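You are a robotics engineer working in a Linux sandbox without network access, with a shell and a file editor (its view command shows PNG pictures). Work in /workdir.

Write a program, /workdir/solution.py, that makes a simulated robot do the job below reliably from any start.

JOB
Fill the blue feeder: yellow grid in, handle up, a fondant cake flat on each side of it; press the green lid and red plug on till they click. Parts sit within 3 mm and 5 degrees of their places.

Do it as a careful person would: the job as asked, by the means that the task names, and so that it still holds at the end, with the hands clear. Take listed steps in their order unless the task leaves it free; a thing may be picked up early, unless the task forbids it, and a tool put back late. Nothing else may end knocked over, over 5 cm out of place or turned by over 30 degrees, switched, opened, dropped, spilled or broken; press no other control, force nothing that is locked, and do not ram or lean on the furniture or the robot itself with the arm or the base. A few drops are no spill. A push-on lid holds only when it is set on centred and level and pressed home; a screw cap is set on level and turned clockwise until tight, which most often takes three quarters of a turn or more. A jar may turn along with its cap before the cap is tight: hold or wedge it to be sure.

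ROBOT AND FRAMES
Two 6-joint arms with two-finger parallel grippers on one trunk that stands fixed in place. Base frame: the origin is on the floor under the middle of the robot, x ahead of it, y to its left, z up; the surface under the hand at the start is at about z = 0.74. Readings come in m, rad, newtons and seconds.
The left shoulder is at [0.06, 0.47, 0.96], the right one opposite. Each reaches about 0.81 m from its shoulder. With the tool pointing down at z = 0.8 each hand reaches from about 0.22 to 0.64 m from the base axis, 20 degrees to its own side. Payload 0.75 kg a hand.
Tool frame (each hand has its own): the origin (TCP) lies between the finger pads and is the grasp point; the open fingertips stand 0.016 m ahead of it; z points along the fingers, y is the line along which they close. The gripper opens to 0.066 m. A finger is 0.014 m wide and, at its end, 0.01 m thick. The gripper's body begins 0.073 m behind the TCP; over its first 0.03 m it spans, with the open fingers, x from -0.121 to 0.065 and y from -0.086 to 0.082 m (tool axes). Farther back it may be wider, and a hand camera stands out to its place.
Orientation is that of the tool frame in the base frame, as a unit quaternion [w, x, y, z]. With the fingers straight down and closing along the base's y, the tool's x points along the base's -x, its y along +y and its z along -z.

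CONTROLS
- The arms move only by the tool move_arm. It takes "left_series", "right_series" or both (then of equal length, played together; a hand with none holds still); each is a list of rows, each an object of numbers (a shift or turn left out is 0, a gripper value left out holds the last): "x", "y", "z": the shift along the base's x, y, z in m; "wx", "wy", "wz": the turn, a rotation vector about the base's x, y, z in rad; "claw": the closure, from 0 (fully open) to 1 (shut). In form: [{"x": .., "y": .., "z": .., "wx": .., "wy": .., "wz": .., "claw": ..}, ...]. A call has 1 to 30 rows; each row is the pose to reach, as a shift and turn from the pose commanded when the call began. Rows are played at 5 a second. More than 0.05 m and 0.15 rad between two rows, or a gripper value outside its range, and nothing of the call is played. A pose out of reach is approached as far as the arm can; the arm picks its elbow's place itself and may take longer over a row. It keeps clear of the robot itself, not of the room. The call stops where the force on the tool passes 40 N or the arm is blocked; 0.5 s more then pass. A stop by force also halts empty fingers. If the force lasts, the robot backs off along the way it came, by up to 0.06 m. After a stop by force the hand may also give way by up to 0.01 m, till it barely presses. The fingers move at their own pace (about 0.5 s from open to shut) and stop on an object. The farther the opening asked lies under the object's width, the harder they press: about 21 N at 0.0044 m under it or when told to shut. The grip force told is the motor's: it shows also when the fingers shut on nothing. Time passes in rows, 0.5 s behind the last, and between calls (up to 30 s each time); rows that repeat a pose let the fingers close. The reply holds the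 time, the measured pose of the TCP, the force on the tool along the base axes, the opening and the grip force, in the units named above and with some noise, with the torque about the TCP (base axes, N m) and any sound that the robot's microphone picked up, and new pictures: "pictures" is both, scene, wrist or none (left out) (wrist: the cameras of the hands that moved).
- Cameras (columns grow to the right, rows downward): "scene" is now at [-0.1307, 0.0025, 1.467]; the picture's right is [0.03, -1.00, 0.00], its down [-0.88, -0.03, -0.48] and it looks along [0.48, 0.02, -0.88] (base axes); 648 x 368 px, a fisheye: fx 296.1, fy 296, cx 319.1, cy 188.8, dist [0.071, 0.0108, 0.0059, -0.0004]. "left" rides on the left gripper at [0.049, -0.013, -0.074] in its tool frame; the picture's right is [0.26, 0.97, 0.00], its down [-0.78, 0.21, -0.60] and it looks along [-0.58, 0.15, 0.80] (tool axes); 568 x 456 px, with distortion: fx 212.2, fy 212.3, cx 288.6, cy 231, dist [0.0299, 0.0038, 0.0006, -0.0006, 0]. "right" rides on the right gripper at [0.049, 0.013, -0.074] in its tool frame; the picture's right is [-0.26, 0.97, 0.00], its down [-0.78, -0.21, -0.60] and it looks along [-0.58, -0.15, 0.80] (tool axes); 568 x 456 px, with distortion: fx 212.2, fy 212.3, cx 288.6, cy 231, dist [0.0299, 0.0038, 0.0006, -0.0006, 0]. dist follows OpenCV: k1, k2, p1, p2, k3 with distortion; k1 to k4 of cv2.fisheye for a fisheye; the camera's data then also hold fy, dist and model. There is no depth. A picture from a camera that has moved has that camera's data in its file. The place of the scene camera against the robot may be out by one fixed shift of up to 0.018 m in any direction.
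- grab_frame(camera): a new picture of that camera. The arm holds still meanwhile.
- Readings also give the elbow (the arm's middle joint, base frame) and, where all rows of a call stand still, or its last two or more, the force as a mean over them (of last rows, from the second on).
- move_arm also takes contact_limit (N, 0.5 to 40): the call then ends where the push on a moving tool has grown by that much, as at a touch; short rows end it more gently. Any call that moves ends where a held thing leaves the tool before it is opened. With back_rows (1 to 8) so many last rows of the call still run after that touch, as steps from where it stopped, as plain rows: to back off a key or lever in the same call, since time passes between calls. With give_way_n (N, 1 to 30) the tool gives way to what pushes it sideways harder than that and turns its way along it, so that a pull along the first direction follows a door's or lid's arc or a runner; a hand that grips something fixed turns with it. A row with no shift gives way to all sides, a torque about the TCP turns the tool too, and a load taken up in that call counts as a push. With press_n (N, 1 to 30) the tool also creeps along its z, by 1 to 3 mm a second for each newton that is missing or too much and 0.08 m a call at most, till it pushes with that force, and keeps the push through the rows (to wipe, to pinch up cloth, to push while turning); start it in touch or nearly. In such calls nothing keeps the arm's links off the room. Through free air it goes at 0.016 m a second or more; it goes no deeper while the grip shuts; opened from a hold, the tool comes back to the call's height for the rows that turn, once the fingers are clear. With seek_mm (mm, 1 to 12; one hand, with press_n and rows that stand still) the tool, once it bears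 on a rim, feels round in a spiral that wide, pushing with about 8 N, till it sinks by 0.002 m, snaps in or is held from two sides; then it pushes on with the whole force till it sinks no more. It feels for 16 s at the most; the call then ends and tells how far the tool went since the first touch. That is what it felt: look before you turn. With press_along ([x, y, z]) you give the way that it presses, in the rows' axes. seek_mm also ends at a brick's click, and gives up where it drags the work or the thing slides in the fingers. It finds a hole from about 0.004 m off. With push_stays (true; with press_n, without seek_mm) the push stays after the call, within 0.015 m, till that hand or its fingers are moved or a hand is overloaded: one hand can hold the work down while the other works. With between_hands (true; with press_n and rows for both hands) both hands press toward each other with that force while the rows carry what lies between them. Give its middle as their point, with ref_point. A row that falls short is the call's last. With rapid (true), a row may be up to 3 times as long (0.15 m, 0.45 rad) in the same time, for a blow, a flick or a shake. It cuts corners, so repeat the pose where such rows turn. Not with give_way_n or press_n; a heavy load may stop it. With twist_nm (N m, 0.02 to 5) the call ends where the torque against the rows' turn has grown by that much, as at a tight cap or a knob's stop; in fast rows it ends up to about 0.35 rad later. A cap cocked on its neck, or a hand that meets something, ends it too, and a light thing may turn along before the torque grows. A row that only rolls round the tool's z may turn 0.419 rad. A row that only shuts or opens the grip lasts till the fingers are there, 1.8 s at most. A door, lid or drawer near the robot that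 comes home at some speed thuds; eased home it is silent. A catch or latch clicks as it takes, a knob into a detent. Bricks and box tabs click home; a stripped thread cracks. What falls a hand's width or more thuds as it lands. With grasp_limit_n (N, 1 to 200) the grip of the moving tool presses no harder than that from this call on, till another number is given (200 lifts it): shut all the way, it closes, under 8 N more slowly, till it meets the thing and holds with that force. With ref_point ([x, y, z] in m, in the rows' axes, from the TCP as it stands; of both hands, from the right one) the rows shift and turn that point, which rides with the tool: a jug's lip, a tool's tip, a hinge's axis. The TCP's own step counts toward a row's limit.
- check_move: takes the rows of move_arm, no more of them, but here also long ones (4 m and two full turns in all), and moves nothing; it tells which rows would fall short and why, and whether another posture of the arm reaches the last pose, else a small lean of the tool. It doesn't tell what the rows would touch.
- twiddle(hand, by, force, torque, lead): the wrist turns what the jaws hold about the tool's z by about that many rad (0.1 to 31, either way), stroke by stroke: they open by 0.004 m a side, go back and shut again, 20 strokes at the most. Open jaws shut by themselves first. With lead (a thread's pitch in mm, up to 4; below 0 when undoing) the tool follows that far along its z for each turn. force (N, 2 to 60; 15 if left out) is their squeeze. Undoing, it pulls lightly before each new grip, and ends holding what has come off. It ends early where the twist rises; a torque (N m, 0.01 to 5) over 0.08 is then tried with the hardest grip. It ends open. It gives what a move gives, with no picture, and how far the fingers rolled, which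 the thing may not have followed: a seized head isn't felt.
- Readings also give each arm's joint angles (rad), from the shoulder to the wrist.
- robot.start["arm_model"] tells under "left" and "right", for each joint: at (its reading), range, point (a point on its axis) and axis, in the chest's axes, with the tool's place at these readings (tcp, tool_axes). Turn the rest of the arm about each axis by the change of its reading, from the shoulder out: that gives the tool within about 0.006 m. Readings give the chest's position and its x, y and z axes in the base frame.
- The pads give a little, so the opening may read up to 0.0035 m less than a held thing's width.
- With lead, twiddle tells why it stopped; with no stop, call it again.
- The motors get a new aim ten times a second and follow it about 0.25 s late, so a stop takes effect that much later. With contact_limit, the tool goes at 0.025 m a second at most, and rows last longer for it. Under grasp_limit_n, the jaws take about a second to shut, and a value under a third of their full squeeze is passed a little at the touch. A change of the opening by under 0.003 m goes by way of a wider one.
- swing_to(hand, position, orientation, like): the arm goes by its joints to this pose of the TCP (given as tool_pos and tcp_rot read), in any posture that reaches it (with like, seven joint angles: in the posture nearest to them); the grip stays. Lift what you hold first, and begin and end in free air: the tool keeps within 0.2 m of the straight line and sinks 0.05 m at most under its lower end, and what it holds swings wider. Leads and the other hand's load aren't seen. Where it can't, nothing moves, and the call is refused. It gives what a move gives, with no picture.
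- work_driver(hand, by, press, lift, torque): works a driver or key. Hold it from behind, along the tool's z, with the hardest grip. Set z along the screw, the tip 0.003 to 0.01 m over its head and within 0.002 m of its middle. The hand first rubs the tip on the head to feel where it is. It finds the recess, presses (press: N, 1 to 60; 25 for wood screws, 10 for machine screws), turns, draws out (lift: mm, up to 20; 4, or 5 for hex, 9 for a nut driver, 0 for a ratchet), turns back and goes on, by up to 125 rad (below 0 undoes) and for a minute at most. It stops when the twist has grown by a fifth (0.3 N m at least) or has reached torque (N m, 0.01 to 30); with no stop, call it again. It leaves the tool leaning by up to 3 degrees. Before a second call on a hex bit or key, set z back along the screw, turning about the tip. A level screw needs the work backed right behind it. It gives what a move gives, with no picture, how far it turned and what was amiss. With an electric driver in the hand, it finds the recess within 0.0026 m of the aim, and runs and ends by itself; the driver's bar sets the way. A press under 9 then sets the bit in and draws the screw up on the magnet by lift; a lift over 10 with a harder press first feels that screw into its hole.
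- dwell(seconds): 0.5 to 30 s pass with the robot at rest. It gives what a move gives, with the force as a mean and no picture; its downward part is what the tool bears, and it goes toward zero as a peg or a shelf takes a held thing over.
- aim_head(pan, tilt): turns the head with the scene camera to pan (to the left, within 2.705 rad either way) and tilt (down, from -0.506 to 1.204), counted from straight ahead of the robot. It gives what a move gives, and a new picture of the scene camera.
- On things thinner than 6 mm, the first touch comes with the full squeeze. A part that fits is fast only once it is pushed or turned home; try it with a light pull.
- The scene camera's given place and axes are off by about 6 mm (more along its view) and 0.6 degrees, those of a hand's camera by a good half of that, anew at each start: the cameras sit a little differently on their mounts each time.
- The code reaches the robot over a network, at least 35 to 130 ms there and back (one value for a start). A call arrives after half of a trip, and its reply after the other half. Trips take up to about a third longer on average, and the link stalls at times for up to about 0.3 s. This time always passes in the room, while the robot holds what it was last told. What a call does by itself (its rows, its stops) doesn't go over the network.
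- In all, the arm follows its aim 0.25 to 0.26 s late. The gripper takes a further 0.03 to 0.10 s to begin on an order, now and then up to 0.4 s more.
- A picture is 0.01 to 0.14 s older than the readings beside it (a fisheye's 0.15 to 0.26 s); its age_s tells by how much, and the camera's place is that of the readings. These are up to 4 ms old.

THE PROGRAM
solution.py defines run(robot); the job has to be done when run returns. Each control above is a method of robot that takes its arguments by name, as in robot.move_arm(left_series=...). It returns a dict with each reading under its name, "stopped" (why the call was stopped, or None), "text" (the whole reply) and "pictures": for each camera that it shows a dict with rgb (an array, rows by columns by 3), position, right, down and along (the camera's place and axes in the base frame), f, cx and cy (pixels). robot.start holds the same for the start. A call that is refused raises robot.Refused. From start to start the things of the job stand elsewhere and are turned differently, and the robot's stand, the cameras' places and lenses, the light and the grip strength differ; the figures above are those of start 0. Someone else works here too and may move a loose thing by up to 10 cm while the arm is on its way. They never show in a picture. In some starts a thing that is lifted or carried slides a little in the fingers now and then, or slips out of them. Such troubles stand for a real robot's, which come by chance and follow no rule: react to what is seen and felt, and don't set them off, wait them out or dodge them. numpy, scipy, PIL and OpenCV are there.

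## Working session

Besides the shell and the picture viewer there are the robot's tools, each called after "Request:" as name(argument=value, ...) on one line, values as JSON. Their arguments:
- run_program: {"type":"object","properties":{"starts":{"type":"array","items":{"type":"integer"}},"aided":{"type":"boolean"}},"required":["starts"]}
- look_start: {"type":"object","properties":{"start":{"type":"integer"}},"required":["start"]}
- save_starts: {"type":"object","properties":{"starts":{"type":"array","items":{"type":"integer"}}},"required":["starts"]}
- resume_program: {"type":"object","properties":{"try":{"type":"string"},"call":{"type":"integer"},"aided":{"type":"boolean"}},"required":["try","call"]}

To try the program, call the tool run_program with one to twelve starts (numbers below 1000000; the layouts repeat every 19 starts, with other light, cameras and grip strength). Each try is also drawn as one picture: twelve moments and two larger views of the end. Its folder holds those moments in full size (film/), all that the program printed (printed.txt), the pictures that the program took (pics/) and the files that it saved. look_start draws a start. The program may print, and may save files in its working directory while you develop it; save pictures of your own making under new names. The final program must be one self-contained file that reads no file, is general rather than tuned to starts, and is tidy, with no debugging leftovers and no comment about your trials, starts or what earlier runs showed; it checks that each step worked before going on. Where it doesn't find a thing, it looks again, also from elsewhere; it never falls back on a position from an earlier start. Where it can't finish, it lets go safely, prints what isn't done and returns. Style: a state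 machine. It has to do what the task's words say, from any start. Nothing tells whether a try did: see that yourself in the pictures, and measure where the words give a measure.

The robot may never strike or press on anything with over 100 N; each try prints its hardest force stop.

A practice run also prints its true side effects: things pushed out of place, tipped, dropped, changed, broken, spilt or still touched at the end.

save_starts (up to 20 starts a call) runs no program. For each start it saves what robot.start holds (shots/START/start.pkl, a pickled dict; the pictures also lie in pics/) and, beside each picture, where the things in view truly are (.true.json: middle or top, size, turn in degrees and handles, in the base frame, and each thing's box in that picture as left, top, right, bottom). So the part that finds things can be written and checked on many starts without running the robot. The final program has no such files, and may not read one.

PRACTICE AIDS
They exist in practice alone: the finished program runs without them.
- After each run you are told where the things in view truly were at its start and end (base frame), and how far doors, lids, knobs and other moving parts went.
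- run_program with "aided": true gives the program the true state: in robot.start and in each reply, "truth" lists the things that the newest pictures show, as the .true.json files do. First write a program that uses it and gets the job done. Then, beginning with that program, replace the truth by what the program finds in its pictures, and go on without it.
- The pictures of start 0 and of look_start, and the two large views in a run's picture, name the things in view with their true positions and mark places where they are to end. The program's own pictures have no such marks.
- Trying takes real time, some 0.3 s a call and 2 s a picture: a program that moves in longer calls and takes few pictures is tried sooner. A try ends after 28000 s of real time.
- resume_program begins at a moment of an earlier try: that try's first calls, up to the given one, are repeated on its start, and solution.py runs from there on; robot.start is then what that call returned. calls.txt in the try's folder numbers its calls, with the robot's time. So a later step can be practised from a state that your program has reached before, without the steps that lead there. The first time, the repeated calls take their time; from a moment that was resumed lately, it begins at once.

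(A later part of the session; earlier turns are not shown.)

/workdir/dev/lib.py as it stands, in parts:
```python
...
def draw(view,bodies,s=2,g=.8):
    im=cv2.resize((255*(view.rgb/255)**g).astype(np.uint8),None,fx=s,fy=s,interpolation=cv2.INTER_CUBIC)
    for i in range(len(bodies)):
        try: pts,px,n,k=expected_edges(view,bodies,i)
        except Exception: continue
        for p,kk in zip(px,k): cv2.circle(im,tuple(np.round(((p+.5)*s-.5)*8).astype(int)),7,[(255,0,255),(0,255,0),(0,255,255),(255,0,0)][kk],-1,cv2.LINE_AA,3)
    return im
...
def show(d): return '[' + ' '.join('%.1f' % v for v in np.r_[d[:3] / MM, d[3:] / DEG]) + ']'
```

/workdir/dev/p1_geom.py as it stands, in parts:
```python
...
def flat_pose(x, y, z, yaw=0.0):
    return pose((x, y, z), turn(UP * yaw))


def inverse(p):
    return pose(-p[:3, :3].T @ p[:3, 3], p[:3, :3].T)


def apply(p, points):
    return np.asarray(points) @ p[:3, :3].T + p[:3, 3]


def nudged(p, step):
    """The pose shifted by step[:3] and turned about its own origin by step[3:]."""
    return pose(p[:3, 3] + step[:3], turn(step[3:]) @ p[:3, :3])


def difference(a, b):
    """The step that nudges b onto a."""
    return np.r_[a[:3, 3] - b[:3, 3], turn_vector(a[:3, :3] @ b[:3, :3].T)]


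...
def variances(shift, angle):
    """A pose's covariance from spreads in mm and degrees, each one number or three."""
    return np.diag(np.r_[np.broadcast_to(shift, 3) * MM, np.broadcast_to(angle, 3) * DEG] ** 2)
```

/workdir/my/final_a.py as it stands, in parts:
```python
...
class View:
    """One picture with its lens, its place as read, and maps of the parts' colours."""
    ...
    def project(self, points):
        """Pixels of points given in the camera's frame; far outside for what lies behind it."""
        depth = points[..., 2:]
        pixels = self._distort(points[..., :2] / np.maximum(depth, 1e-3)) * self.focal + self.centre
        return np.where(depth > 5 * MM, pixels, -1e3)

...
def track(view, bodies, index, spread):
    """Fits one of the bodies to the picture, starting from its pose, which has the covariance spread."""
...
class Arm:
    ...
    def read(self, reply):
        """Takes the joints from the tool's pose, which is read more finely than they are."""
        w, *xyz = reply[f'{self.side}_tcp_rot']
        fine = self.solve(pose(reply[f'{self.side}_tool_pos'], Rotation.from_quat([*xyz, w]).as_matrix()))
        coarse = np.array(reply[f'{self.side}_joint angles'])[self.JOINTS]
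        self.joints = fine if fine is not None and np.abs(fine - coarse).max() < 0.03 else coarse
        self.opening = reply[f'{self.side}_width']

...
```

```bash
cd /workdir; cat dev/p6_belief.py
```

```text
# ------------------------------------------------------------------ belief

def leans(angles, directions):
    return [angle * DEG * turn(UP * way * DEG)[0] for angle in angles for way in range(0, 360, 360 // directions)]


FAINT, FAIR, CLEAR = 0.35, 0.5, 0.72  # how much of a part's outline a picture bears out
SURPRISING = 30  # the squared distance of a sighting from what is believed, in spreads
LARGE_PARTS = (FEEDER, GRID, LID)
LEANS = {
    'yellow': [np.zeros(3), *leans((13, 27), 4)],
    'green': [np.zeros(3), *leans((13, 27), 4)],
    'cream': [np.zeros(3), *leans((14, 28), 4), *leans((45,), 2)],  # only a grip tells a cake's side from its top
    'red': [np.zeros(3), *leans((30,), 4), *leans((53, 90), 12), *leans((180,), 1)],
}


class Belief:
    """A Kalman estimate of the arms' reading errors, the scene camera's pose and the parts' poses.

    A part's pose is kept relative to its parent: the table (None), a hand or another part.
    """

    def __init__(self, arms):
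        self.arms = arms
        self.mounts = {side: nominal_mount(side) for side in SIDES}
        self.parents, self.lost, self.ruled_out = {}, set(), []
        self.values, self.blocks = {}, {}
        names = [side + kind for side in SIDES for kind in (' joints', ' pad')] + ['scene', *SHAPES]
        for index, name in enumerate(names):
            self.blocks[name] = slice(6 * index, 6 * index + 6)
        self.cov = np.zeros((6 * len(names), 6 * len(names)))
        for side in SIDES:
            self._reset(side + ' joints', np.zeros(6), np.diag((np.array([1, 1.2, 1.2, 3, 2, 2.5]) * DEG) ** 2))
            self._reset(side + ' pad', PAD, variances(3.5, 0.5))

    def _reset(self, name, value, spread):
        block = self.blocks[name]
        self.cov[block, :] = self.cov[:, block] = 0
        self.cov[block, block], self.values[name] = spread, value

    def loosen(self, name, spread):
        self.cov[self.blocks[name], self.blocks[name]] += spread

    def set_scene_camera(self, read_pose):
        self._reset('scene', read_pose, variances(10, 0.7))

    def set_mount(self, side, mount):
        self.mounts[side] = mount
        self._reset(side + ' pad', PAD, variances(1.2, 0.5))

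    def doubt_arm(self, side, spreads):
        self.loosen(side + ' joints', np.diag(spreads ** 2))

    def put(self, name, place, parent, spread):
        """Starts a part afresh at that pose in the base frame."""
        self.parents[name] = parent
        self.lost.discard(name)
        self._reset(name, inverse(self.place(parent)) @ place, spread)

    def root(self, name):
        """The part that this one sits in or on, in the end; itself if it is loose."""
        return self.root(self.parents[name]) if self.parents.get(name) in SHAPES else name

    def lose(self, name):
        self.lost.add(self.root(name))

    def rule_out(self, name):
        """Notes that a part isn't where it was believed to be."""
        self.ruled_out.append((SHAPES[name].colour, self.place(name)[:3, 3]))
        self.lose(name)

    def known(self):
        return [name for name in self.parents if self.root(name) not in self.lost]

    def held_by(self, side):
        return [name for name in self.known() if self.parents[name] == side]

    def place(self, name, values=None):
        """The pose of a part or a hand in the base frame."""
        values = values or self.values
        if name is None:
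            return np.eye(4)
        if name in SIDES:
            return self.arms[name].forward(self.arms[name].joints + values[name + ' joints']) @ values[name + ' pad']
        return self.place(self.parents[name], values) @ values[name]

    def camera(self, name, values=None):
        return (values or self.values)['scene'] if name == 'scene' else self.place(name, values) @ self.mounts[name]

    def joints_for(self, side, hand):
        """The readings at which the hand truly has that pose, or None."""
        joints = self.arms[side].solve(hand @ inverse(self.values[side + ' pad']))
        return None if joints is None else joints - self.values[side + ' joints']

    def hand_at(self, side, joints):
        return self.arms[side].forward(joints + self.values[side + ' joints']) @ self.values[side + ' pad']

    def _chain(self, name):
        if name is None or name == 'scene':
            return [name] if name else []
        return [name + ' joints', name + ' pad'] if name in SIDES else [name] + self._chain(self.parents[name])

    @staticmethod
    def _stepped(value, step):
        return value + step if value.ndim == 1 else nudged(value, step)

    def relative(self, camera, name):
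        """A part's pose in a camera's frame, and how it changes with the whole estimate."""
        def seen(values):
            return inverse(self.camera(camera, values)) @ self.place(name, values)

        here, slopes = seen(self.values), np.zeros((6, len(self.cov)))
        for key in set(self._chain(camera)) ^ set(self._chain(name)):
            for index, step in enumerate(np.eye(6) * 1e-5):
                moved = seen({**self.values, key: self._stepped(self.values[key], step)})
                slopes[:, self.blocks[key].start + index] = difference(moved, here) / 1e-5
        return here, slopes

    def leeway(self, name):
        """How far a part, and what it sits on, may have been moved or have slid unnoticed, as a covariance."""
        spread = np.zeros_like(self.cov)
        for key in set(self._chain(name)) & set(SHAPES):
            parent, block = self.parents[key], self.blocks[key]
            spread[block, block] = (variances((7, 7, 0), (0, 0, 5)) if parent is None else
                                    variances((3, 0.3, 3), (1, 5, 2)) if parent in SIDES else variances(1, 1))
        return spread

    @staticmethod
    def _as_measurement(name, sighting):
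        """Rows that turn a pose's error into independent measures, the sighting's error in them, and their noise."""
        scale = np.r_[np.ones(3), np.full(3, 20.0)]
        strengths, directions = np.linalg.eigh(sighting.information * np.outer(scale, scale))
        roots, directions = np.sqrt(strengths[strengths > 1e3]), directions[:, strengths > 1e3]
        rows, roughness = (directions * roots).T / scale, 0.4 if name in CAKES else 0.08
        noise = np.eye(len(roots)) + rows @ variances(roughness, roughness) @ rows.T
        return rows, directions.T @ (sighting.pull * scale) / roots, noise

    def surprise(self, camera, name, sighting):
        rows, offset, noise = self._as_measurement(name, sighting)
        here, slopes = self.relative(camera, name)
        miss, slopes = rows @ difference(here, sighting.place) + offset, rows @ slopes
        return miss @ np.linalg.solve(slopes @ self.cov @ slopes.T + noise, miss)

    def fuse(self, camera, name, sighting, first=True):
        """Takes a sighting in. A surprise is put down to the part having moved, unless it has just been seen."""
        self.surprised = self.surprise(camera, name, sighting)  #dev
        if self.surprise(camera, name, sighting) > SURPRISING:
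            leeway = self.leeway(name) * first
            self.cov += leeway
            self.cov += leeway * np.clip(self.surprise(camera, name, sighting) / 2 - 3, 0, 30)
            for side in set(SIDES) & {camera, self.parents[name]}:
                self.doubt_arm(side, DRIFT * (0.5 if first else 1.5))
        rows, offset, noise = self._as_measurement(name, sighting)
        start, step = dict(self.values), np.zeros(len(self.cov))
        for _ in range(3):
            here, slopes = self.relative(camera, name)
            slopes = rows @ slopes
            gain = self.cov @ slopes.T @ np.linalg.inv(slopes @ self.cov @ slopes.T + noise)
            step = gain @ (slopes @ step - rows @ difference(here, sighting.place) - offset)
            self.values = {key: self._stepped(value, step[self.blocks[key]]) for key, value in start.items()}
        self.cov -= gain @ slopes @ self.cov
        self.cov = (self.cov + self.cov.T) / 2

    def bodies(self, camera):
        """The names of the known parts; and their shapes and poses, then the platform's, in a camera's frame."""
        to_camera, names = inverse(self.camera(camera)), self.known()
        shapes = [CAKE_IN_SHADE if name in CAKES and self.parents[name] == FEEDER else SHAPES[name] for name in names]
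        places = [to_camera @ self.place(name) for name in names]
        return names, [*zip(shapes, places), (PLATFORM, to_camera)]

    def sight(self, camera, view, name, thorough=False, least=FAIR):
        """Looks for a part where it is believed to be, then ever farther round there. Returns a sighting or None."""
        names, bodies = self.bodies(camera)
        index, slopes = names.index(name), self.relative(camera, name)[1]
        narrow = slopes @ self.cov @ slopes.T + variances(0.7, 0.4)
        wide = narrow + slopes @ self.leeway(name) @ slopes.T
        shape, expected = bodies[index]
        searches = [(expected, narrow), (expected, wide)][:1 if least < FAIR else 2]
        if thorough:
            wide = wide + variances(4, 1) * (camera in SIDES and camera != self.parents[name])
            scale = np.r_[np.ones(3), np.full(3, 0.05)]
            sizes, directions = np.linalg.eigh(wide * np.outer(scale, scale))
            searches += [(nudged(expected, directions[:, k] / scale * np.sqrt(sizes[k]) * far), wide)
                         for far in (2, -2, 4, -4) for k in (5, 4, 3)]
        best, to_beat = None, least
        for count, (start, spread) in enumerate(searches):
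            bodies[index] = shape, start
            sighting, handicap = track(view, bodies, index, spread), (0, 0.04, 0.12)[min(count, 2)]
            if sighting and sighting.edges > 25 and sighting.support - handicap > to_beat:
                best, to_beat = sighting, sighting.support - handicap
            self.last = sighting  #dev
            if best and best.support > (0.75 if count else 0.9):
                break
        return best

    def sure_sight(self, camera, view, name, thorough, first):
        """Like sight, but passes over a poor match that is also a surprise, and a mere glimpse of a large part."""
        def clear(found):
            return found is not None and found.support > CLEAR

        def glimpse(found):
            return name in LARGE_PARTS and found.edges < 60

        sighting, onlooker = self.sight(camera, view, name, thorough), camera in SIDES and not self.held_by(camera)
        if onlooker and name in LARGE_PARTS and not thorough and not clear(sighting):
            second = self.sight(camera, view, name, True)
            sighting = second if clear(second) and not glimpse(second) else sighting
        if sighting is None or (first and glimpse(sighting)):
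            return None
        return sighting if clear(sighting) or self.surprise(camera, name, sighting) < SURPRISING else None

    def observe(self, views, names):
        """Brings the parts up to date from the cameras' views, in their order. Returns those that no camera saw.

        Doubtful sightings count only where there are no better ones to be had.
        """
        unseen = list(names)
        for round_ in range(4):
            pairs = sorted(itertools.product(views, unseen), key=lambda pair: self.parents[pair[1]] != pair[0])
            for camera, name in pairs:
                if round_ < 2:
                    sighting = self.sure_sight(camera, views[camera], name, round_ == 1, name in unseen)
                else:
                    sighting = self.sight(camera, views[camera], name, least=FAIR if round_ == 2 else FAINT)
                if sighting:
                    self.fuse(camera, name, sighting, name in unseen)
                    unseen = [rest for rest in unseen if rest != name]
                note(camera + '!' * (round_ == 1), name, sighting or self.last, self.surprised if sighting else -1)  #dev
        return unseen

    def _saved(self):
        return dict(self.values), dict(self.parents), set(self.lost), self.cov.copy()

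    def _restore(self, saved):
        self.values, self.parents, self.lost, self.cov = (item.copy() for item in saved)

    def _is_twin(self, camera, name, place):
        """Whether that camera sees another part of the same shape, which is known, just there."""
        eye, middle = self.camera(camera)[:3, 3], UP * SHAPES[name].height / 2
        line = unit(apply(place, middle) - eye)
        return any(np.linalg.norm(np.cross(line, apply(self.place(twin), middle) - eye)) < 0.025
                   for twin in self.known() if twin != name and SHAPES[twin] is SHAPES[name])

    def _is_mirage(self, camera, name, sighting):
        """Whether a sighting is a poor one, at a place that has been ruled out."""
        position = (self.camera(camera) @ sighting.place)[:3, 3]
        spots = [spot for colour, spot in self.ruled_out if colour == SHAPES[name].colour]
        return sighting.support < CLEAR and any(np.linalg.norm(position - spot) < 0.03 for spot in spots)

    def heights(self, points, without):
        """The height of what lies under each of the points: the table, or a part other than that one."""
        eye = np.r_[points[:, :2].mean(0), 100.0]
        bodies = [(SHAPES[name], pose(-eye) @ self.place(name))
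                  for name in self.known() if name != without and self.parents[name] not in SIDES]
        return np.maximum(eye[2] - first_hits(bodies, unit(points - eye))[0], TABLE)

    def search(self, camera, view, name):
        """Searches the whole table for an upright part, along with what it sits on. Returns whether it was found."""
        shape, root, found, before = SHAPES[name], self.root(name), [], self._saved()
        old_yaw = yaw_of(self.place(root)) if root in self.parents else 0
        seat = np.eye(4) if root == name else inverse(self.place(root)) @ self.place(name)
        yaws = {'blue': range(0, 180, 30), 'cream': (0,), 'red': (0,)}.get(shape.colour, (0, 90))
        spread = variances((8, 8, 0.1), (0.1, 0.1, 0.1 if name == PLUG else 12))

        def stand(place):
            base = place @ inverse(seat)
            yaw = old_yaw + wrapped(yaw_of(base) - old_yaw, np.pi)
            self.put(root, flat_pose(*base[:2, 3], TABLE, yaw), None, spread)

        for place in likely_places(view, self.camera(camera), shape, TABLE + seat[2, 3], 4 if name in CAKES else 2):
            if not self._is_twin(camera, name, place):
                for yaw in yaws:
                    stand(place @ flat_pose(0, 0, 0, yaw * DEG))
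                    sighting = self.sight(camera, view, name)
                    if sighting and not self._is_mirage(camera, name, sighting):
                        found.append(sighting)
            if found and name not in CAKES:
                break
        if not found:
            self._restore(before)
            return False
        stand(self.camera(camera) @ max(found, key=lambda sighting: sighting.support).place)
        sighting = self.sight(camera, view, name)
        if sighting:
            self.fuse(camera, name, sighting)
        return True

    def top(self, name):
        return apply(self.place(name), SHAPES[name].edges(np.zeros(3))[:, :3])[:, 2].max()

    def let_down(self, name, place):
        """The pose, shifted up or down till the part just touches whatever is under it."""
        points = apply(place, SHAPES[name].edges(np.zeros(3))[:, :3])
        return raised(place, (self.heights(points, name) - points[:, 2]).max())

    def resting(self, name, spot, lean):
        """How a part would lie at that spot, turned about its middle by lean."""
        middle = pose(UP * SHAPES[name].height / 2)
        place = flat_pose(*spot[:3, 3], yaw_of(spot)) @ middle @ pose(rotation=turn(lean)) @ inverse(middle)
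        return self.let_down(name, place)

    def search_fallen(self, views, name, spots):
        """Searches for a part that may lean, or lie on others, at these spots and wherever its colour shows."""
        shape, before, spots, guesses = SHAPES[name], self._saved(), list(spots), []
        for camera, floor in itertools.product(views, (TABLE, TABLE + SHAPES[FEEDER].height)):
            places = likely_places(views[camera], self.camera(camera), shape, floor, 3)
            for place in [place for place in places if not self._is_twin(camera, name, place)][:1 + (name in CAKES)]:
                if all(np.linalg.norm((place - spot)[:2, 3]) > 0.02 for spot in spots):
                    spots += [place, place @ flat_pose(0, 0, 0, 90 * DEG)] if name in (GRID, LID) else [place]
        places = [self.resting(name, spot, lean) for spot in spots for lean in LEANS[shape.colour]]
        for camera in [camera for camera in views if camera in SIDES] or views:
            eye, others = self.camera(camera), self.bodies(camera)[1]
            for place in places:
                sighting = track(views[camera], [(shape, inverse(eye) @ place), *others], 0, variances(6, 8))
                if sighting and sighting.edges > 20 and not self._is_twin(camera, name, eye @ sighting.place):
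                    guesses.append((sighting.support, eye @ sighting.place))
        guesses.sort(key=lambda guess: -guess[0])
        best, to_beat, tried = before, 0.3, []
        for _, place in guesses:
            if len(tried) < 8 and all(np.linalg.norm(apply(place - old, np.eye(3) * 0.03)) > 0.01 for old in tried):
                tried.append(place)
                self._restore(before)
                merit = self._try_out(views, name, place)
                note('?', name + show(difference(self.place(name), pose(UP * TABLE))) + '%.2f' % merit, None, 0)  #dev
                if merit > to_beat:
                    best, to_beat = self._saved(), merit
        self._restore(best)
        return best is not before

    def _try_out(self, views, name, place):
        """Takes a part to lie about there, flat if it is nearly so. Returns how well the views bear that out."""
        floor = self.heights(place[None, :3, 3], name)[0]
        flat = place[2, 2] > np.cos(9 * DEG) and -4 * MM < place[2, 3] - floor < 10 * MM
        if flat:
            self.put(name, flat_pose(*place[:2, 3], floor, yaw_of(place)), None, variances((4, 4, 0.5), (0.3, 0.3, 4)))
        else:
            self.put(name, place, None, variances(4, 4))
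        merit = 0.0
        for camera, view in views.items():
            sighting = self.sight(camera, view, name)
            if sighting:
                self.fuse(camera, name, sighting, False)
                merit += sighting.support - 0.4 + 0.05 * flat
        return merit
```

```bash
cd /workdir; cat dev/p3_view.py; cat dev/lib.py
```

```text
# ------------------------------------------------------------------ pictures

def ramp(value, low, high):
    return np.clip((value - low) / (high - low), 0, 1)


class View:
    """One picture with its lens, its place as read, and maps of the parts' colours."""

    def __init__(self, picture, white=None):
        self.rgb = picture['rgb'].astype(np.float32)
        self.size = np.array(self.rgb.shape[1::-1])
        self.focal = np.array([picture['f'], picture['fy']])
        self.centre = np.array([picture['cx'], picture['cy']])
        self.dist = np.asarray(picture['dist'], float)
        self.fisheye = picture['model'] == 'fisheye'
        axes = np.c_[picture['right'], picture['down'], picture['along']]
        self.read_pose = pose(picture['position'], orthonormal(axes))
        self.smooth = cv2.GaussianBlur(self.rgb, (0, 0), 0.7)
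        self.white = self._table_tint() if white is None else white
        red, green, blue = np.moveaxis(np.log(self.smooth / self.white + 10), 2, 0)
        self.light = green
        self.cream = 2 * green - red - blue
        yellowness, not_green = green - blue - 2 * np.maximum(red - green - 0.2, 0), ramp(red - green, -0.15, 0)
        maps = {
            'blue': ramp(np.minimum(blue - red, 2 * (blue - green)), 0.12, 0.26),
            'green': ramp(np.minimum(green - red, green - blue), 0.08, 0.22),
            'yellow': ramp(yellowness, 0.3, 0.6) * not_green,
            'red': ramp(red - green - np.maximum(green - blue, 0), 0.25, 0.5),
        }
        overexposed = ramp(self.smooth.min(2), 185, 210)
        self.maps = {colour: values * (1 - overexposed) for colour, values in maps.items()}
        grey = 1 - np.max(list(self.maps.values()), axis=0)
        self.dark = grey * ramp(-green, -np.log(72), -np.log(55))
        self.maps['cream'] = self.maps['pale'] = grey * (1 - self.dark)
        self.maps['black'] = grey * ramp(-green, -np.log(110), -np.log(80))
        if self.fisheye:  # from afar, the grid's bars blend with the table between them
            self.maps['yellow'] = ramp(yellowness, 0.2, 0.45) * not_green

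    def _table_tint(self):
        pixels = self.smooth[::3, ::3].reshape(-1, 3)
        pale = pixels[(pixels.min(1) > 80) & (pixels.max(1) < 245) & (pixels.min(1) > 0.66 * pixels.max(1))]
        return np.median(pale / pale[:, 1:2], axis=0).astype(np.float32) if len(pale) > 50 else np.ones(3, np.float32)

    def _distort(self, xy):
        square = (xy ** 2).sum(-1, keepdims=True)
        if self.fisheye:
            radius = np.sqrt(square) + 1e-12
            angle = np.arctan(radius)
            return xy / radius * angle * (1 + sum(k * angle ** (2 * i + 2) for i, k in enumerate(self.dist)))
        k1, k2, p1, p2, k3 = self.dist
        square = np.minimum(square, 5.0)
        x, y = xy[..., :1], xy[..., 1:]
        skew = np.concatenate([2 * p1 * x * y + p2 * (square + 2 * x * x),
                               p1 * (square + 2 * y * y) + 2 * p2 * x * y], -1)
        return xy * (1 + square * (k1 + square * (k2 + square * k3))) + skew

    def project(self, points):
        """Pixels of points given in the camera's frame; far outside for what lies behind it."""
        depth = points[..., 2:]
        pixels = self._distort(points[..., :2] / np.maximum(depth, 1e-3)) * self.focal + self.centre
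        return np.where(depth > 5 * MM, pixels, -1e3)

    def rays(self, pixels):
        goal = (np.asarray(pixels, float) - self.centre) / self.focal
        xy = goal.copy()
        for _ in range(25 if self.fisheye else 8):
            xy = xy * (np.linalg.norm(goal, axis=-1, keepdims=True) + 1e-9) / (
                np.linalg.norm(self._distort(xy), axis=-1, keepdims=True) + 1e-9)
        xy = xy + (not self.fisheye) * (goal - self._distort(xy))
        return unit(np.concatenate([xy, np.ones_like(xy[..., :1])], -1))

    def inside(self, pixels, margin=0):
        return ((pixels >= margin) & (pixels <= self.size - 1 - margin)).all(-1)

    @staticmethod
    def sample(image, pixels):
        """The image's values at a two-dimensional array of pixels."""
        return cv2.remap(image, pixels.astype(np.float32), None, cv2.INTER_LINEAR, borderMode=cv2.BORDER_REPLICATE)


OUTLINE, LIP, CREASE, MARK = range(4)
Sighting = collections.namedtuple('Sighting', 'place information pull edges support')


def first_hits(bodies, rays):
    """For rays from the camera: depth, index of the body met (-1 for none) and its face."""
    depth, body, face = np.full(len(rays), np.inf), np.full(len(rays), -1), np.zeros(len(rays), int)
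    for index, (shape, place) in enumerate(bodies):
        d, f = shape.hit(inverse(place)[:3, 3], rays @ place[:3, :3])
        nearer = d < depth
        depth[nearer], body[nearer], face[nearer] = d[nearer], index, f[nearer]
    return depth, body, face


def expected_edges(view, bodies, index):
    """Where the edges of one of the bodies (shape, pose in the camera's frame) should show.

    Returns points in the body's frame, their pixels, outward normals in the picture and kinds.
    """
    shape, place = bodies[index]
    eye = inverse(place)[:3, 3]
    rows = shape.edges(eye)
    rows = rows[view.inside(view.project(apply(place, rows[:, :3])), 5)]
    points, tangent, a, b = (rows[:, i:i + 3] for i in (0, 3, 6, 9))
    rounding, gap, mark = rows[:, 12:13], rows[:, 13], rows[:, 13] > 0
    sight = unit(points - eye)
    depth = np.linalg.norm(points - eye, axis=1)
    across = unit(np.cross(tangent, sight))
    across *= np.where((across * np.where(mark[:, None], a, a + b)).sum(1) < 0, -1, 1)[:, None]
    probes = np.vstack([unit(sight + across * offset / view.focal[0]) for offset in (-2.5, -0.1, 0.1, 2.5)])
    depths, met, faces = (found.reshape(4, -1) for found in first_hits(bodies, probes @ place[:3, :3].T))
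    body_in, body_0, body_1, body_out = met
    face_in, face_0, face_1, face_out = faces
    nearest = depths[1:3].min(0)
    shows = (nearest > depth - 1.5 * MM) & (body_0 == index) & (body_in == index)
    shows &= np.abs((sight * tangent).sum(1)) < 0.97
    outline = ~mark & (body_1 != index) & (body_out != index)
    within = (body_1 == index) & (body_out == index) & (face_in == face_0) & (face_out == face_1)
    crease = ~mark & within & (face_0 != face_1) & (nearest < depth + 3 * MM)
    resolved = gap * (across * a).sum(1) * view.focal[0] / depth > 3.5
    facing = ((sight * a).sum(1) < 0) & ((sight * b).sum(1) < 0)
    lip = ~mark & ~facing & (gap * sight[:, 2] * view.focal[0] / depth > 1)
    keep = shows & (outline | lip | crease | (resolved & within & ((sight * b).sum(1) < -0.35)))
    points = points + rounding * (np.where(facing[:, None], unit(a + b), across) - a - b)
    points, tangent, across = points[keep], tangent[keep], across[keep]
    pixels = view.project(apply(place, points))
    along = unit(view.project(apply(place, points + tangent * 1e-4)) - pixels)
    normals = along[:, ::-1] * [1, -1]
    normals *= np.sign((normals * (view.project(apply(place, points + across * 1e-4)) - pixels)).sum(1))[:, None]
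    return points, pixels, normals, np.select([lip, outline, mark], [LIP, OUTLINE, MARK], CREASE)[keep]


def find_edges(view, colour, pixels, normals, kinds, reach):
    """Searches along each normal for the edge. Returns its offset in pixels, a weight and whether a hand is beyond."""
    pad = 5
    offsets = np.arange(-2 * reach - pad, 2 * reach + pad + 1) / 2
    line = pixels[:, None] + normals[:, None] * offsets[:, None]
    aside = normals[:, None, ::-1] * [1, -1]
    profile = sum(view.sample(view.smooth, line + aside * shift) for shift in (-1, 0, 1)) / 3
    own, dark = view.sample(view.maps[colour], line), view.sample(view.dark, line)
    count = len(offsets) - 2 * pad

    def at(values, shift):
        return values[:, pad + shift:pad + shift + count]

    slope = np.gradient(profile, axis=1) * 2
    strength = np.linalg.norm(slope, axis=2)
    peak = (at(strength, 0) >= at(strength, -1)) & (at(strength, 0) > at(strength, 1))
    inner, outer = at(own, -4), at(own, 4)
    if colour == 'cream':
        tint = view.sample(view.cream, line)
        fits = inner * np.maximum(1 - outer, ramp(at(tint, -5) - at(tint, 5), 0.0, 0.04))
    elif colour == 'pale':
        dark = 0 * dark
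        fits = inner * ramp(at(profile[..., 2], -5) / (at(profile[..., 2], 5) + 1), 1.15, 1.5)
    else:
        beyond = [view.sample(view.maps[colour], at(line, 0) + normals[:, None] * reach * part)
                  for part in ((0.2, 0.35, 0.5) if reach > 6 else ())]
        fits = inner * (1 - np.max([outer, *beyond], axis=0))
    falling = inner * np.maximum(at(slope[..., 0] + slope[..., 1], 0) < 0, 1 - outer)
    brightness = own * profile[..., 2] + 1
    lit = ramp(at(brightness, -3) / brightness.max(1, keepdims=True), 0.45, 0.7)
    fits = np.choose(kinds[:, None], [fits, falling * lit, inner * outer, falling])
    fits = fits * view.inside(at(line, 0), 3) * ramp(at(strength, 0), 1.5, 5.0)
    score = peak * fits * np.minimum(at(strength, 0), 25) ** 0.5 * np.exp(-0.7 * (offsets[pad:-pad] / reach) ** 2)
    best, rows = score.argmax(1), np.arange(len(pixels))
    before, middle, after = (at(strength, shift)[rows, best] for shift in (-1, 0, 1))
    fine = np.clip(0.5 * (after - before) / np.maximum(2 * middle - before - after, 1e-6), -0.5, 0.5)
    weight = (score[rows, best] > 0) * ramp(fits[rows, best], 0.3, 0.7)
    return offsets[pad:-pad][best] + fine / 2, weight, at(dark, 5)[rows, best]


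def edge_slopes(view, place, points, normals):
    """Pixels of a body's points, and how they move along the normals as its pose is nudged."""
    seen = apply(place, points)
    pixels = view.project(seen)
    by_shift = np.stack([((view.project(seen + axis * 1e-5) - pixels) * normals).sum(1) / 1e-5
                         for axis in np.eye(3)], 1)
    return pixels, np.c_[by_shift, np.cross(seen - place[:3, 3], by_shift)]


def fit_pose(view, place, prior, spread, points, targets, normals, weights, reach):
    """Robustly moves a pose so that its points fall on the edges found. Also returns the information."""
    stiffness = np.linalg.inv(spread)
    for _ in range(4):
        pixels, slopes = edge_slopes(view, place, points, normals)
        misses = ((pixels - targets) * normals).sum(1)
        weighted = slopes.T * weights / (1 + (misses / (reach / 4)) ** 2) * min(1, 3 / reach) ** 2
        information, pull = weighted @ slopes, weighted @ misses
        step = -np.linalg.solve(information + stiffness, pull + stiffness @ difference(place, prior))
        place = nudged(place, step)
    return place, information, pull + information @ step, misses


def spill(view, shape, place):
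    """How much of a part's colour shows close round its outline, against how much shows within it."""
    rows, columns = np.nonzero(view.maps[shape.colour][::2, ::2] > 0.95)
    eye, rays = inverse(place)[:3, 3], view.rays(np.c_[columns, rows][::1 + len(rows) // 3000] * 2) @ place[:3, :3]
    half = np.array([shape.half_length, shape.half_width, shape.height / 2])

    def meets(margin):
        ends = [(UP * half + sign * (half + margin) - eye) / (rays + 1e-12) for sign in (-1, 1)]
        return np.maximum(*ends).min(1) > np.minimum(*ends).max(1).clip(0)

    within = meets(4 * MM + 2 * np.linalg.norm(eye) / view.focal[0])
    return (meets(np.array([45, 45, 0]) * MM) & ~within).sum() / (within.sum() + 10)


def track(view, bodies, index, spread):
    """Fits one of the bodies to the picture, starting from its pose, which has the covariance spread."""
    bodies = list(bodies)
    shape, prior = bodies[index]
    place, reach, last_rounds, coloured = prior, None, 2, shape.colour not in ('cream', 'pale')
    while last_rounds:
        bodies[index] = shape, place
        points, pixels, normals, kinds = expected_edges(view, bodies, index)
        if len(points) < 12:
            return None
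        if reach is None:
            slopes = edge_slopes(view, place, points, normals)[1]
            reach = int(np.clip(2 * np.percentile(np.sqrt(((slopes @ spread) * slopes).sum(1)), 75), 4, 36))
        offsets, weights, hidden = find_edges(view, shape.colour, pixels, normals, kinds, reach)
        bold = kinds <= LIP
        if reach > 4 and coloured and (weights[bold] > 0.5).sum() > 25:
            weights = weights * bold
        weights = weights * (1 - hidden * bold)
        scale = MM * view.focal[0] / np.linalg.norm(apply(place, points), axis=1)
        trust = weights * np.minimum(Shape.SPACING * scale / 4, 1) * np.where(bold, 1.0, 0.4)
        place, information, pull, misses = fit_pose(
            view, place, prior, spread, points, pixels + normals * offsets[:, None], normals, trust, reach)
        last_rounds -= reach == 2
        reach = max(2, int(reach * 0.7))
    covered = view.sample(view.dark, pixels[:, None] + normals[:, None] * [[-2.5], [2.5]]).max(1) > 0.5
    covered |= view.sample(view.maps['black'], (pixels - 2.5 * normals)[:, None])[:, 0] > 0.5
    counted = ~covered & (kinds != CREASE)
    matched = (weights > 0.3) & (np.abs(misses) < np.clip(0.8 * scale, 1, 2))
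    support = (matched & counted).sum() / (counted.sum() + 5)
    facing = unit(edge_slopes(view, place, points, normals)[1][:, :3] @ place[:3, :2]) ** 2 * (bold & ~covered)[:, None]
    lengthwise, crosswise = (matched @ facing + 3 * support) / (facing.sum(0) + 3)
    support = min(support, 2 * lengthwise, 2 * crosswise)
    if coloured and support > 0.3:
        support -= min(spill(view, shape, place), 0.3)
    return Sighting(place, information, pull, int(matched.sum()), support)

import sys,pickle,json,time,glob
for f in ('p1_geom','p2_shapes','p2b_parts','p3_view','p4_search','p5_arm','p6_belief','p7_plan'): exec(compile(open(f'/workdir/dev/{f}.py').read(),f,'exec'))
sys.path.insert(0,"/workdir/dev"); from mont import *
np.set_printoptions(precision=2,suppress=True,linewidth=200)
TN={'fondant feeder':FEEDER,'bee grid':GRID,'feeder lid':LID,'vent plug':PLUG,'fondant cake':'cake'}
def draw(view,bodies,s=2,g=.8):
    im=cv2.resize((255*(view.rgb/255)**g).astype(np.uint8),None,fx=s,fy=s,interpolation=cv2.INTER_CUBIC)
    for i in range(len(bodies)):
        try: pts,px,n,k=expected_edges(view,bodies,i)
        except Exception: continue
        for p,kk in zip(px,k): cv2.circle(im,tuple(np.round(((p+.5)*s-.5)*8).astype(int)),7,[(255,0,255),(0,255,0),(0,255,255),(255,0,0)][kk],-1,cv2.LINE_AA,3)
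    return im
def restore(log,i,j=None):
    """belief as after look i (arms read from call j)"""
    arms={h:Arm(h,log[0][2]) for h in SIDES}; B=Belief(arms)
    for a in arms.values(): a.read(log[i if j is None else j][2])
    B.values,B.parents,B.mounts,B.cov=pickle.loads(log[i][3]['belief'])
    return B
def show(d): return '[' + ' '.join('%.1f' % v for v in np.r_[d[:3] / MM, d[3:] / DEG]) + ']'
```

```bash
cd /workdir; cat > dev/t35.py <<'EOF'
exec(open('/workdir/dev/lib.py').read())
from PIL import Image
run=sys.argv[1]; nums=list(map(int,sys.argv[2].split(',')))
def load(n,c,white=None):
    d=json.load(open(f'runs/{run}/pics/{n:03d}_{c}.json')); d['rgb']=np.array(Image.open(f'runs/{run}/pics/{n:03d}_{c}.png').convert('RGB'))
    return View(d,white)
W={c:load(0,c).white for c in ('left','right','scene')}
F=flat_pose(0.527,0.040,TABLE,-91*DEG)
ims=[]
for n in nums:
    row=[]
    for c in ('right','scene','left'):
        v=load(n,c,W[c]); cam=inverse(v.read_pose)
        def bodies(f,dy,dx=0): return [(SHAPES[FEEDER],f),(SHAPES[GRID],f@flat_pose(0,0,4*MM)),(CAKE_IN_SHADE,f@flat_pose(0,-33.5*MM,6.7*MM)),(CAKE_IN_SHADE,f@flat_pose(dx*MM,(31.5+dy)*MM,6.7*MM))]
        best=None
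        for k in range(12):
            st=nudged(cam@F,np.r_[np.random.default_rng(k).normal(size=3)*0.008*(k>0),0,0,0])
            s=track(v,bodies(st,0),0,variances(12,2.5))
            if s: s=track(v,bodies(s.place,0),0,variances(2,1))
            if s and (not best or s.support>best.support): best=s
        if not best: print(n,c,'none'); continue
        f=best.place; R=np.kron(np.eye(2),f[:3,:3]); out=[]
        for dy in (-6,-3,0,3,6):
            s=track(v,bodies(f,dy),3,R@variances((2.5,2.5,0.4),(0.4,0.4,2))@R.T+variances(0.7,0.4))
            if s: o=difference(inverse(f)@s.place,flat_pose(0,31.5*MM,6.7*MM)); out.append('%d→%s %.2f/%d'%(dy,show(o),s.support,s.edges))
        print(n,c,'feeder %.2f'%best.support); [print('      ',o) for o in out]
        im=draw(v,bodies(f,float(sys.argv[3]),1.4)[:4],4); p=(v.project(apply(f,UP*0.04))*4).astype(int); h={'scene':150,'right':260,'left':330}[c]
        raw=cv2.resize(v.rgb.astype(np.uint8),None,fx=4,fy=4,interpolation=cv2.INTER_CUBIC)
        for I in (im,): row.append(cv2.resize(cv2.getRectSubPix(I,(2*h,2*h),tuple(map(float,p))),(560,560)))
    ims.append(np.hstack(row))
cv2.imwrite('my/a.png',np.vstack(ims)[...,::-1])
EOF
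python3 dev/t35.py 045_start1006 193,196,211 0.5
```

```text
193 right feeder 0.95
       -6→[-0.7 -5.8 0.1 0.0 0.0 -0.0] 0.03/9
       -3→[-0.0 3.6 0.7 -0.2 0.0 0.2] 0.88/59
       0→[-0.3 4.0 0.4 -0.2 0.0 0.2] 0.88/56
       3→[-0.6 4.4 0.1 -0.1 0.0 0.1] 0.88/56
       6→[-0.9 4.8 -0.1 -0.1 0.0 0.1] 0.88/60
193 scene feeder 0.81
       -6→[-1.0 -5.0 0.1 -0.0 -0.0 -0.0] 0.05/17
       -3→[-1.1 -1.3 0.2 -0.0 -0.0 0.0] 0.14/18
       0→[-1.1 2.5 0.2 -0.0 -0.0 0.1] 0.70/53
       3→[-1.2 4.5 0.1 -0.0 -0.0 0.1] 0.73/54
       6→[-1.1 5.6 -0.0 0.0 -0.0 0.1] 0.69/53
193 left feeder 0.80
       -6→[-2.9 -6.0 -0.4 -0.0 0.1 0.0] 0.03/10
       -3→[-2.9 -3.0 -0.4 -0.0 0.1 0.1] 0.03/11
       0→[-3.8 4.0 0.3 0.0 -0.0 0.4] 0.84/49
       3→[-3.7 4.1 0.2 0.1 -0.0 0.3] 0.84/49
       6→[-3.5 4.1 0.1 0.2 -0.0 0.3] 0.82/48
196 right feeder 0.96
       -6→[-0.5 -5.7 0.1 0.0 0.0 -0.1] 0.03/9
       -3→[0.0 3.4 0.6 -0.2 -0.0 0.6] 0.83/59
       0→[-0.3 3.8 0.4 -0.2 -0.0 0.6] 0.87/60
       3→[-0.6 4.2 0.1 -0.1 -0.0 0.5] 0.87/57
       6→[-0.8 4.5 -0.1 -0.1 0.0 0.4] 0.87/56
196 scene feeder 0.82
       -6→[-0.5 -4.4 0.2 -0.0 -0.0 0.0] 0.07/20
       -3→[-0.6 -1.1 0.2 -0.0 -0.0 0.0] 0.34/33
       0→[-0.6 1.4 0.1 -0.0 -0.0 0.2] 0.60/53
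       3→[-0.5 3.3 0.0 -0.0 -0.0 0.4] 0.62/53
       6→[-0.6 5.0 -0.1 0.0 -0.0 0.3] 0.57/50
196 left feeder 0.82
       -6→[-1.8 -5.1 -0.4 0.0 0.1 0.1] 0.07/11
       -3→[-2.6 3.5 0.2 0.1 0.3 0.6] 0.91/63
       0→[-2.6 3.5 0.1 0.1 0.3 0.6] 0.90/63
       3→[-2.5 3.6 0.1 0.2 0.3 0.6] 0.90/63
       6→[-2.5 3.6 0.1 0.3 0.3 0.6] 0.91/64
211 right feeder 0.95
       -6→[-0.5 -5.7 0.1 0.0 0.0 -0.1] 0.03/9
       -3→[-0.6 -3.0 0.1 0.0 0.0 0.1] 0.03/10
       0→[-0.2 4.1 0.4 -0.2 0.0 0.2] 0.88/58
       3→[-0.5 4.5 0.1 -0.1 0.0 0.2] 0.88/56
       6→[-0.8 4.8 -0.1 -0.1 0.0 0.2] 0.88/56
211 scene feeder 0.81
       -6→[0.0 -4.7 0.1 -0.0 -0.0 0.0] 0.04/13
       -3→[-0.1 -0.9 0.2 -0.0 -0.0 0.0] 0.44/27
       0→[0.1 2.3 0.2 -0.0 -0.0 0.1] 0.69/51
       3→[-0.4 3.9 0.1 -0.0 -0.0 0.1] 0.68/51
       6→[-0.4 5.0 -0.1 0.0 -0.0 0.1] 0.69/52
211 left feeder 0.89
       -6→[-1.8 -6.0 -0.3 0.1 0.1 -0.4] 0.03/10
       -3→[-3.1 3.7 0.6 0.1 0.1 0.3] 0.90/62
       0→[-3.1 3.8 0.5 0.2 0.1 0.3] 0.90/62
       3→[-3.0 3.8 0.5 0.2 0.1 0.3] 0.90/62
       6→[-3.0 3.9 0.5 0.3 0.1 0.3] 0.90/62
```

View /workdir/my/a.png

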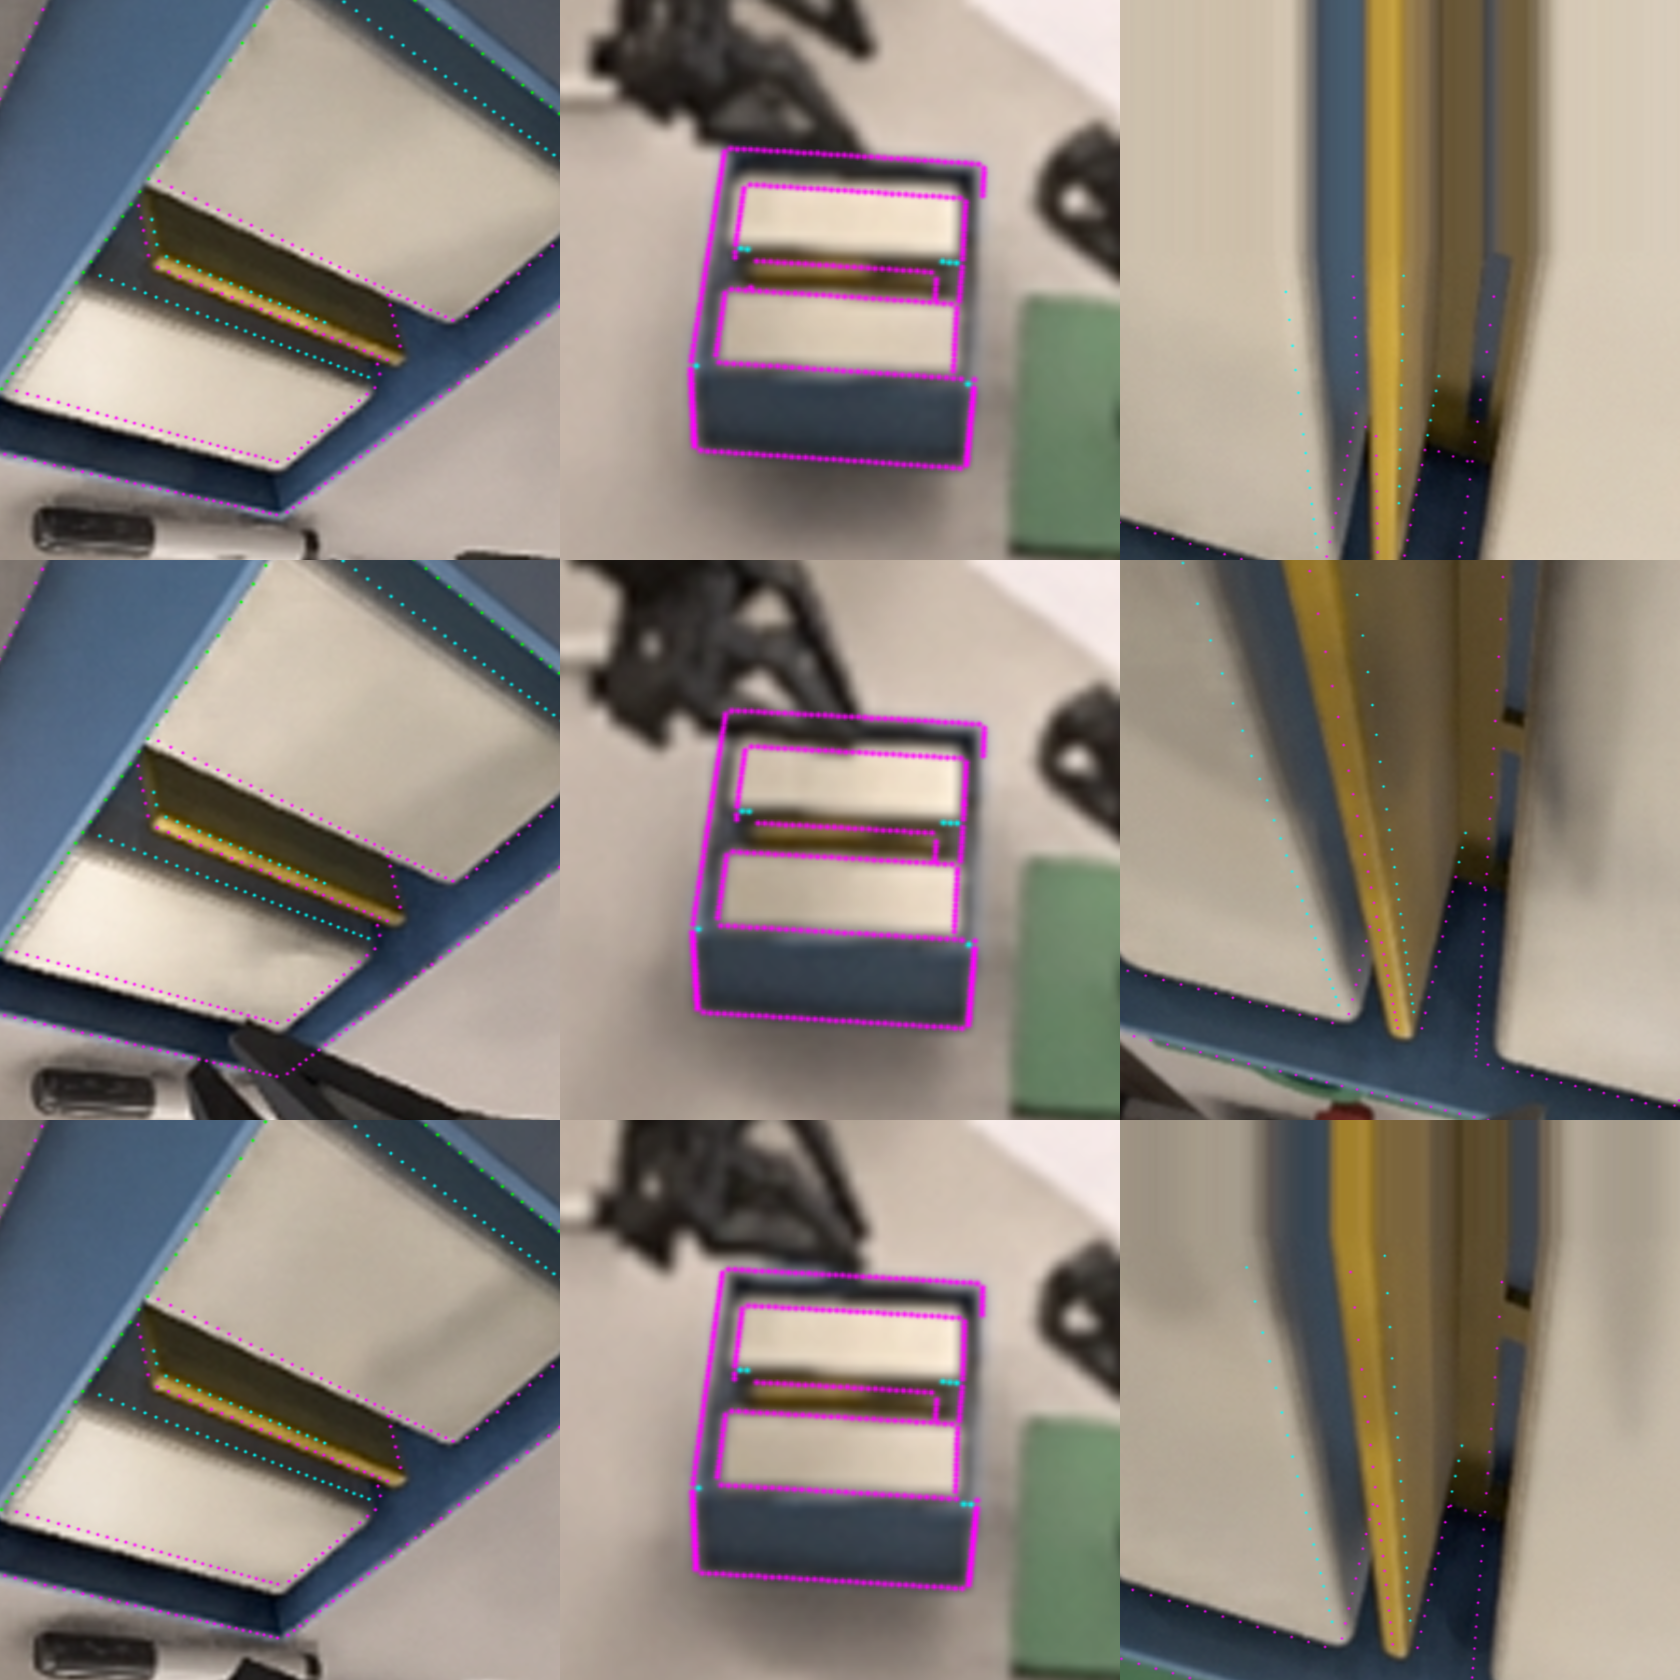

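```bash
cd /workdir; python3 dev/t35.py 045_start1006 239,255,275 0 | grep -E "feeder|  0→"
```

```text
239 right feeder 0.97
       0→[-2.0 -1.4 0.0 -0.1 0.2 -1.1] 0.90/54
239 scene feeder 0.87
       0→[-1.4 -0.3 -0.0 0.0 -0.0 -0.2] 0.74/49
239 left feeder 0.90
       0→[-3.4 -1.8 -0.4 0.2 -0.4 -1.6] 0.91/64
255 right feeder 0.98
       0→[-1.5 -0.9 0.0 -0.1 0.1 -1.0] 0.90/53
255 scene feeder 0.86
       0→[-1.3 0.2 0.0 -0.0 -0.0 -0.2] 0.73/50
255 left feeder 0.85
       0→[-3.0 -1.1 -0.3 0.2 -0.1 -1.3] 0.91/66
275 right feeder 0.96
       0→[-1.4 -0.7 0.0 -0.1 0.1 -1.0] 0.90/52
275 scene feeder 0.89
       0→[-1.5 0.5 0.1 -0.0 -0.0 -0.2] 0.77/52
275 left feeder 0.81
       0→[-3.7 -0.8 -0.3 0.1 0.0 -1.1] 0.91/54
```

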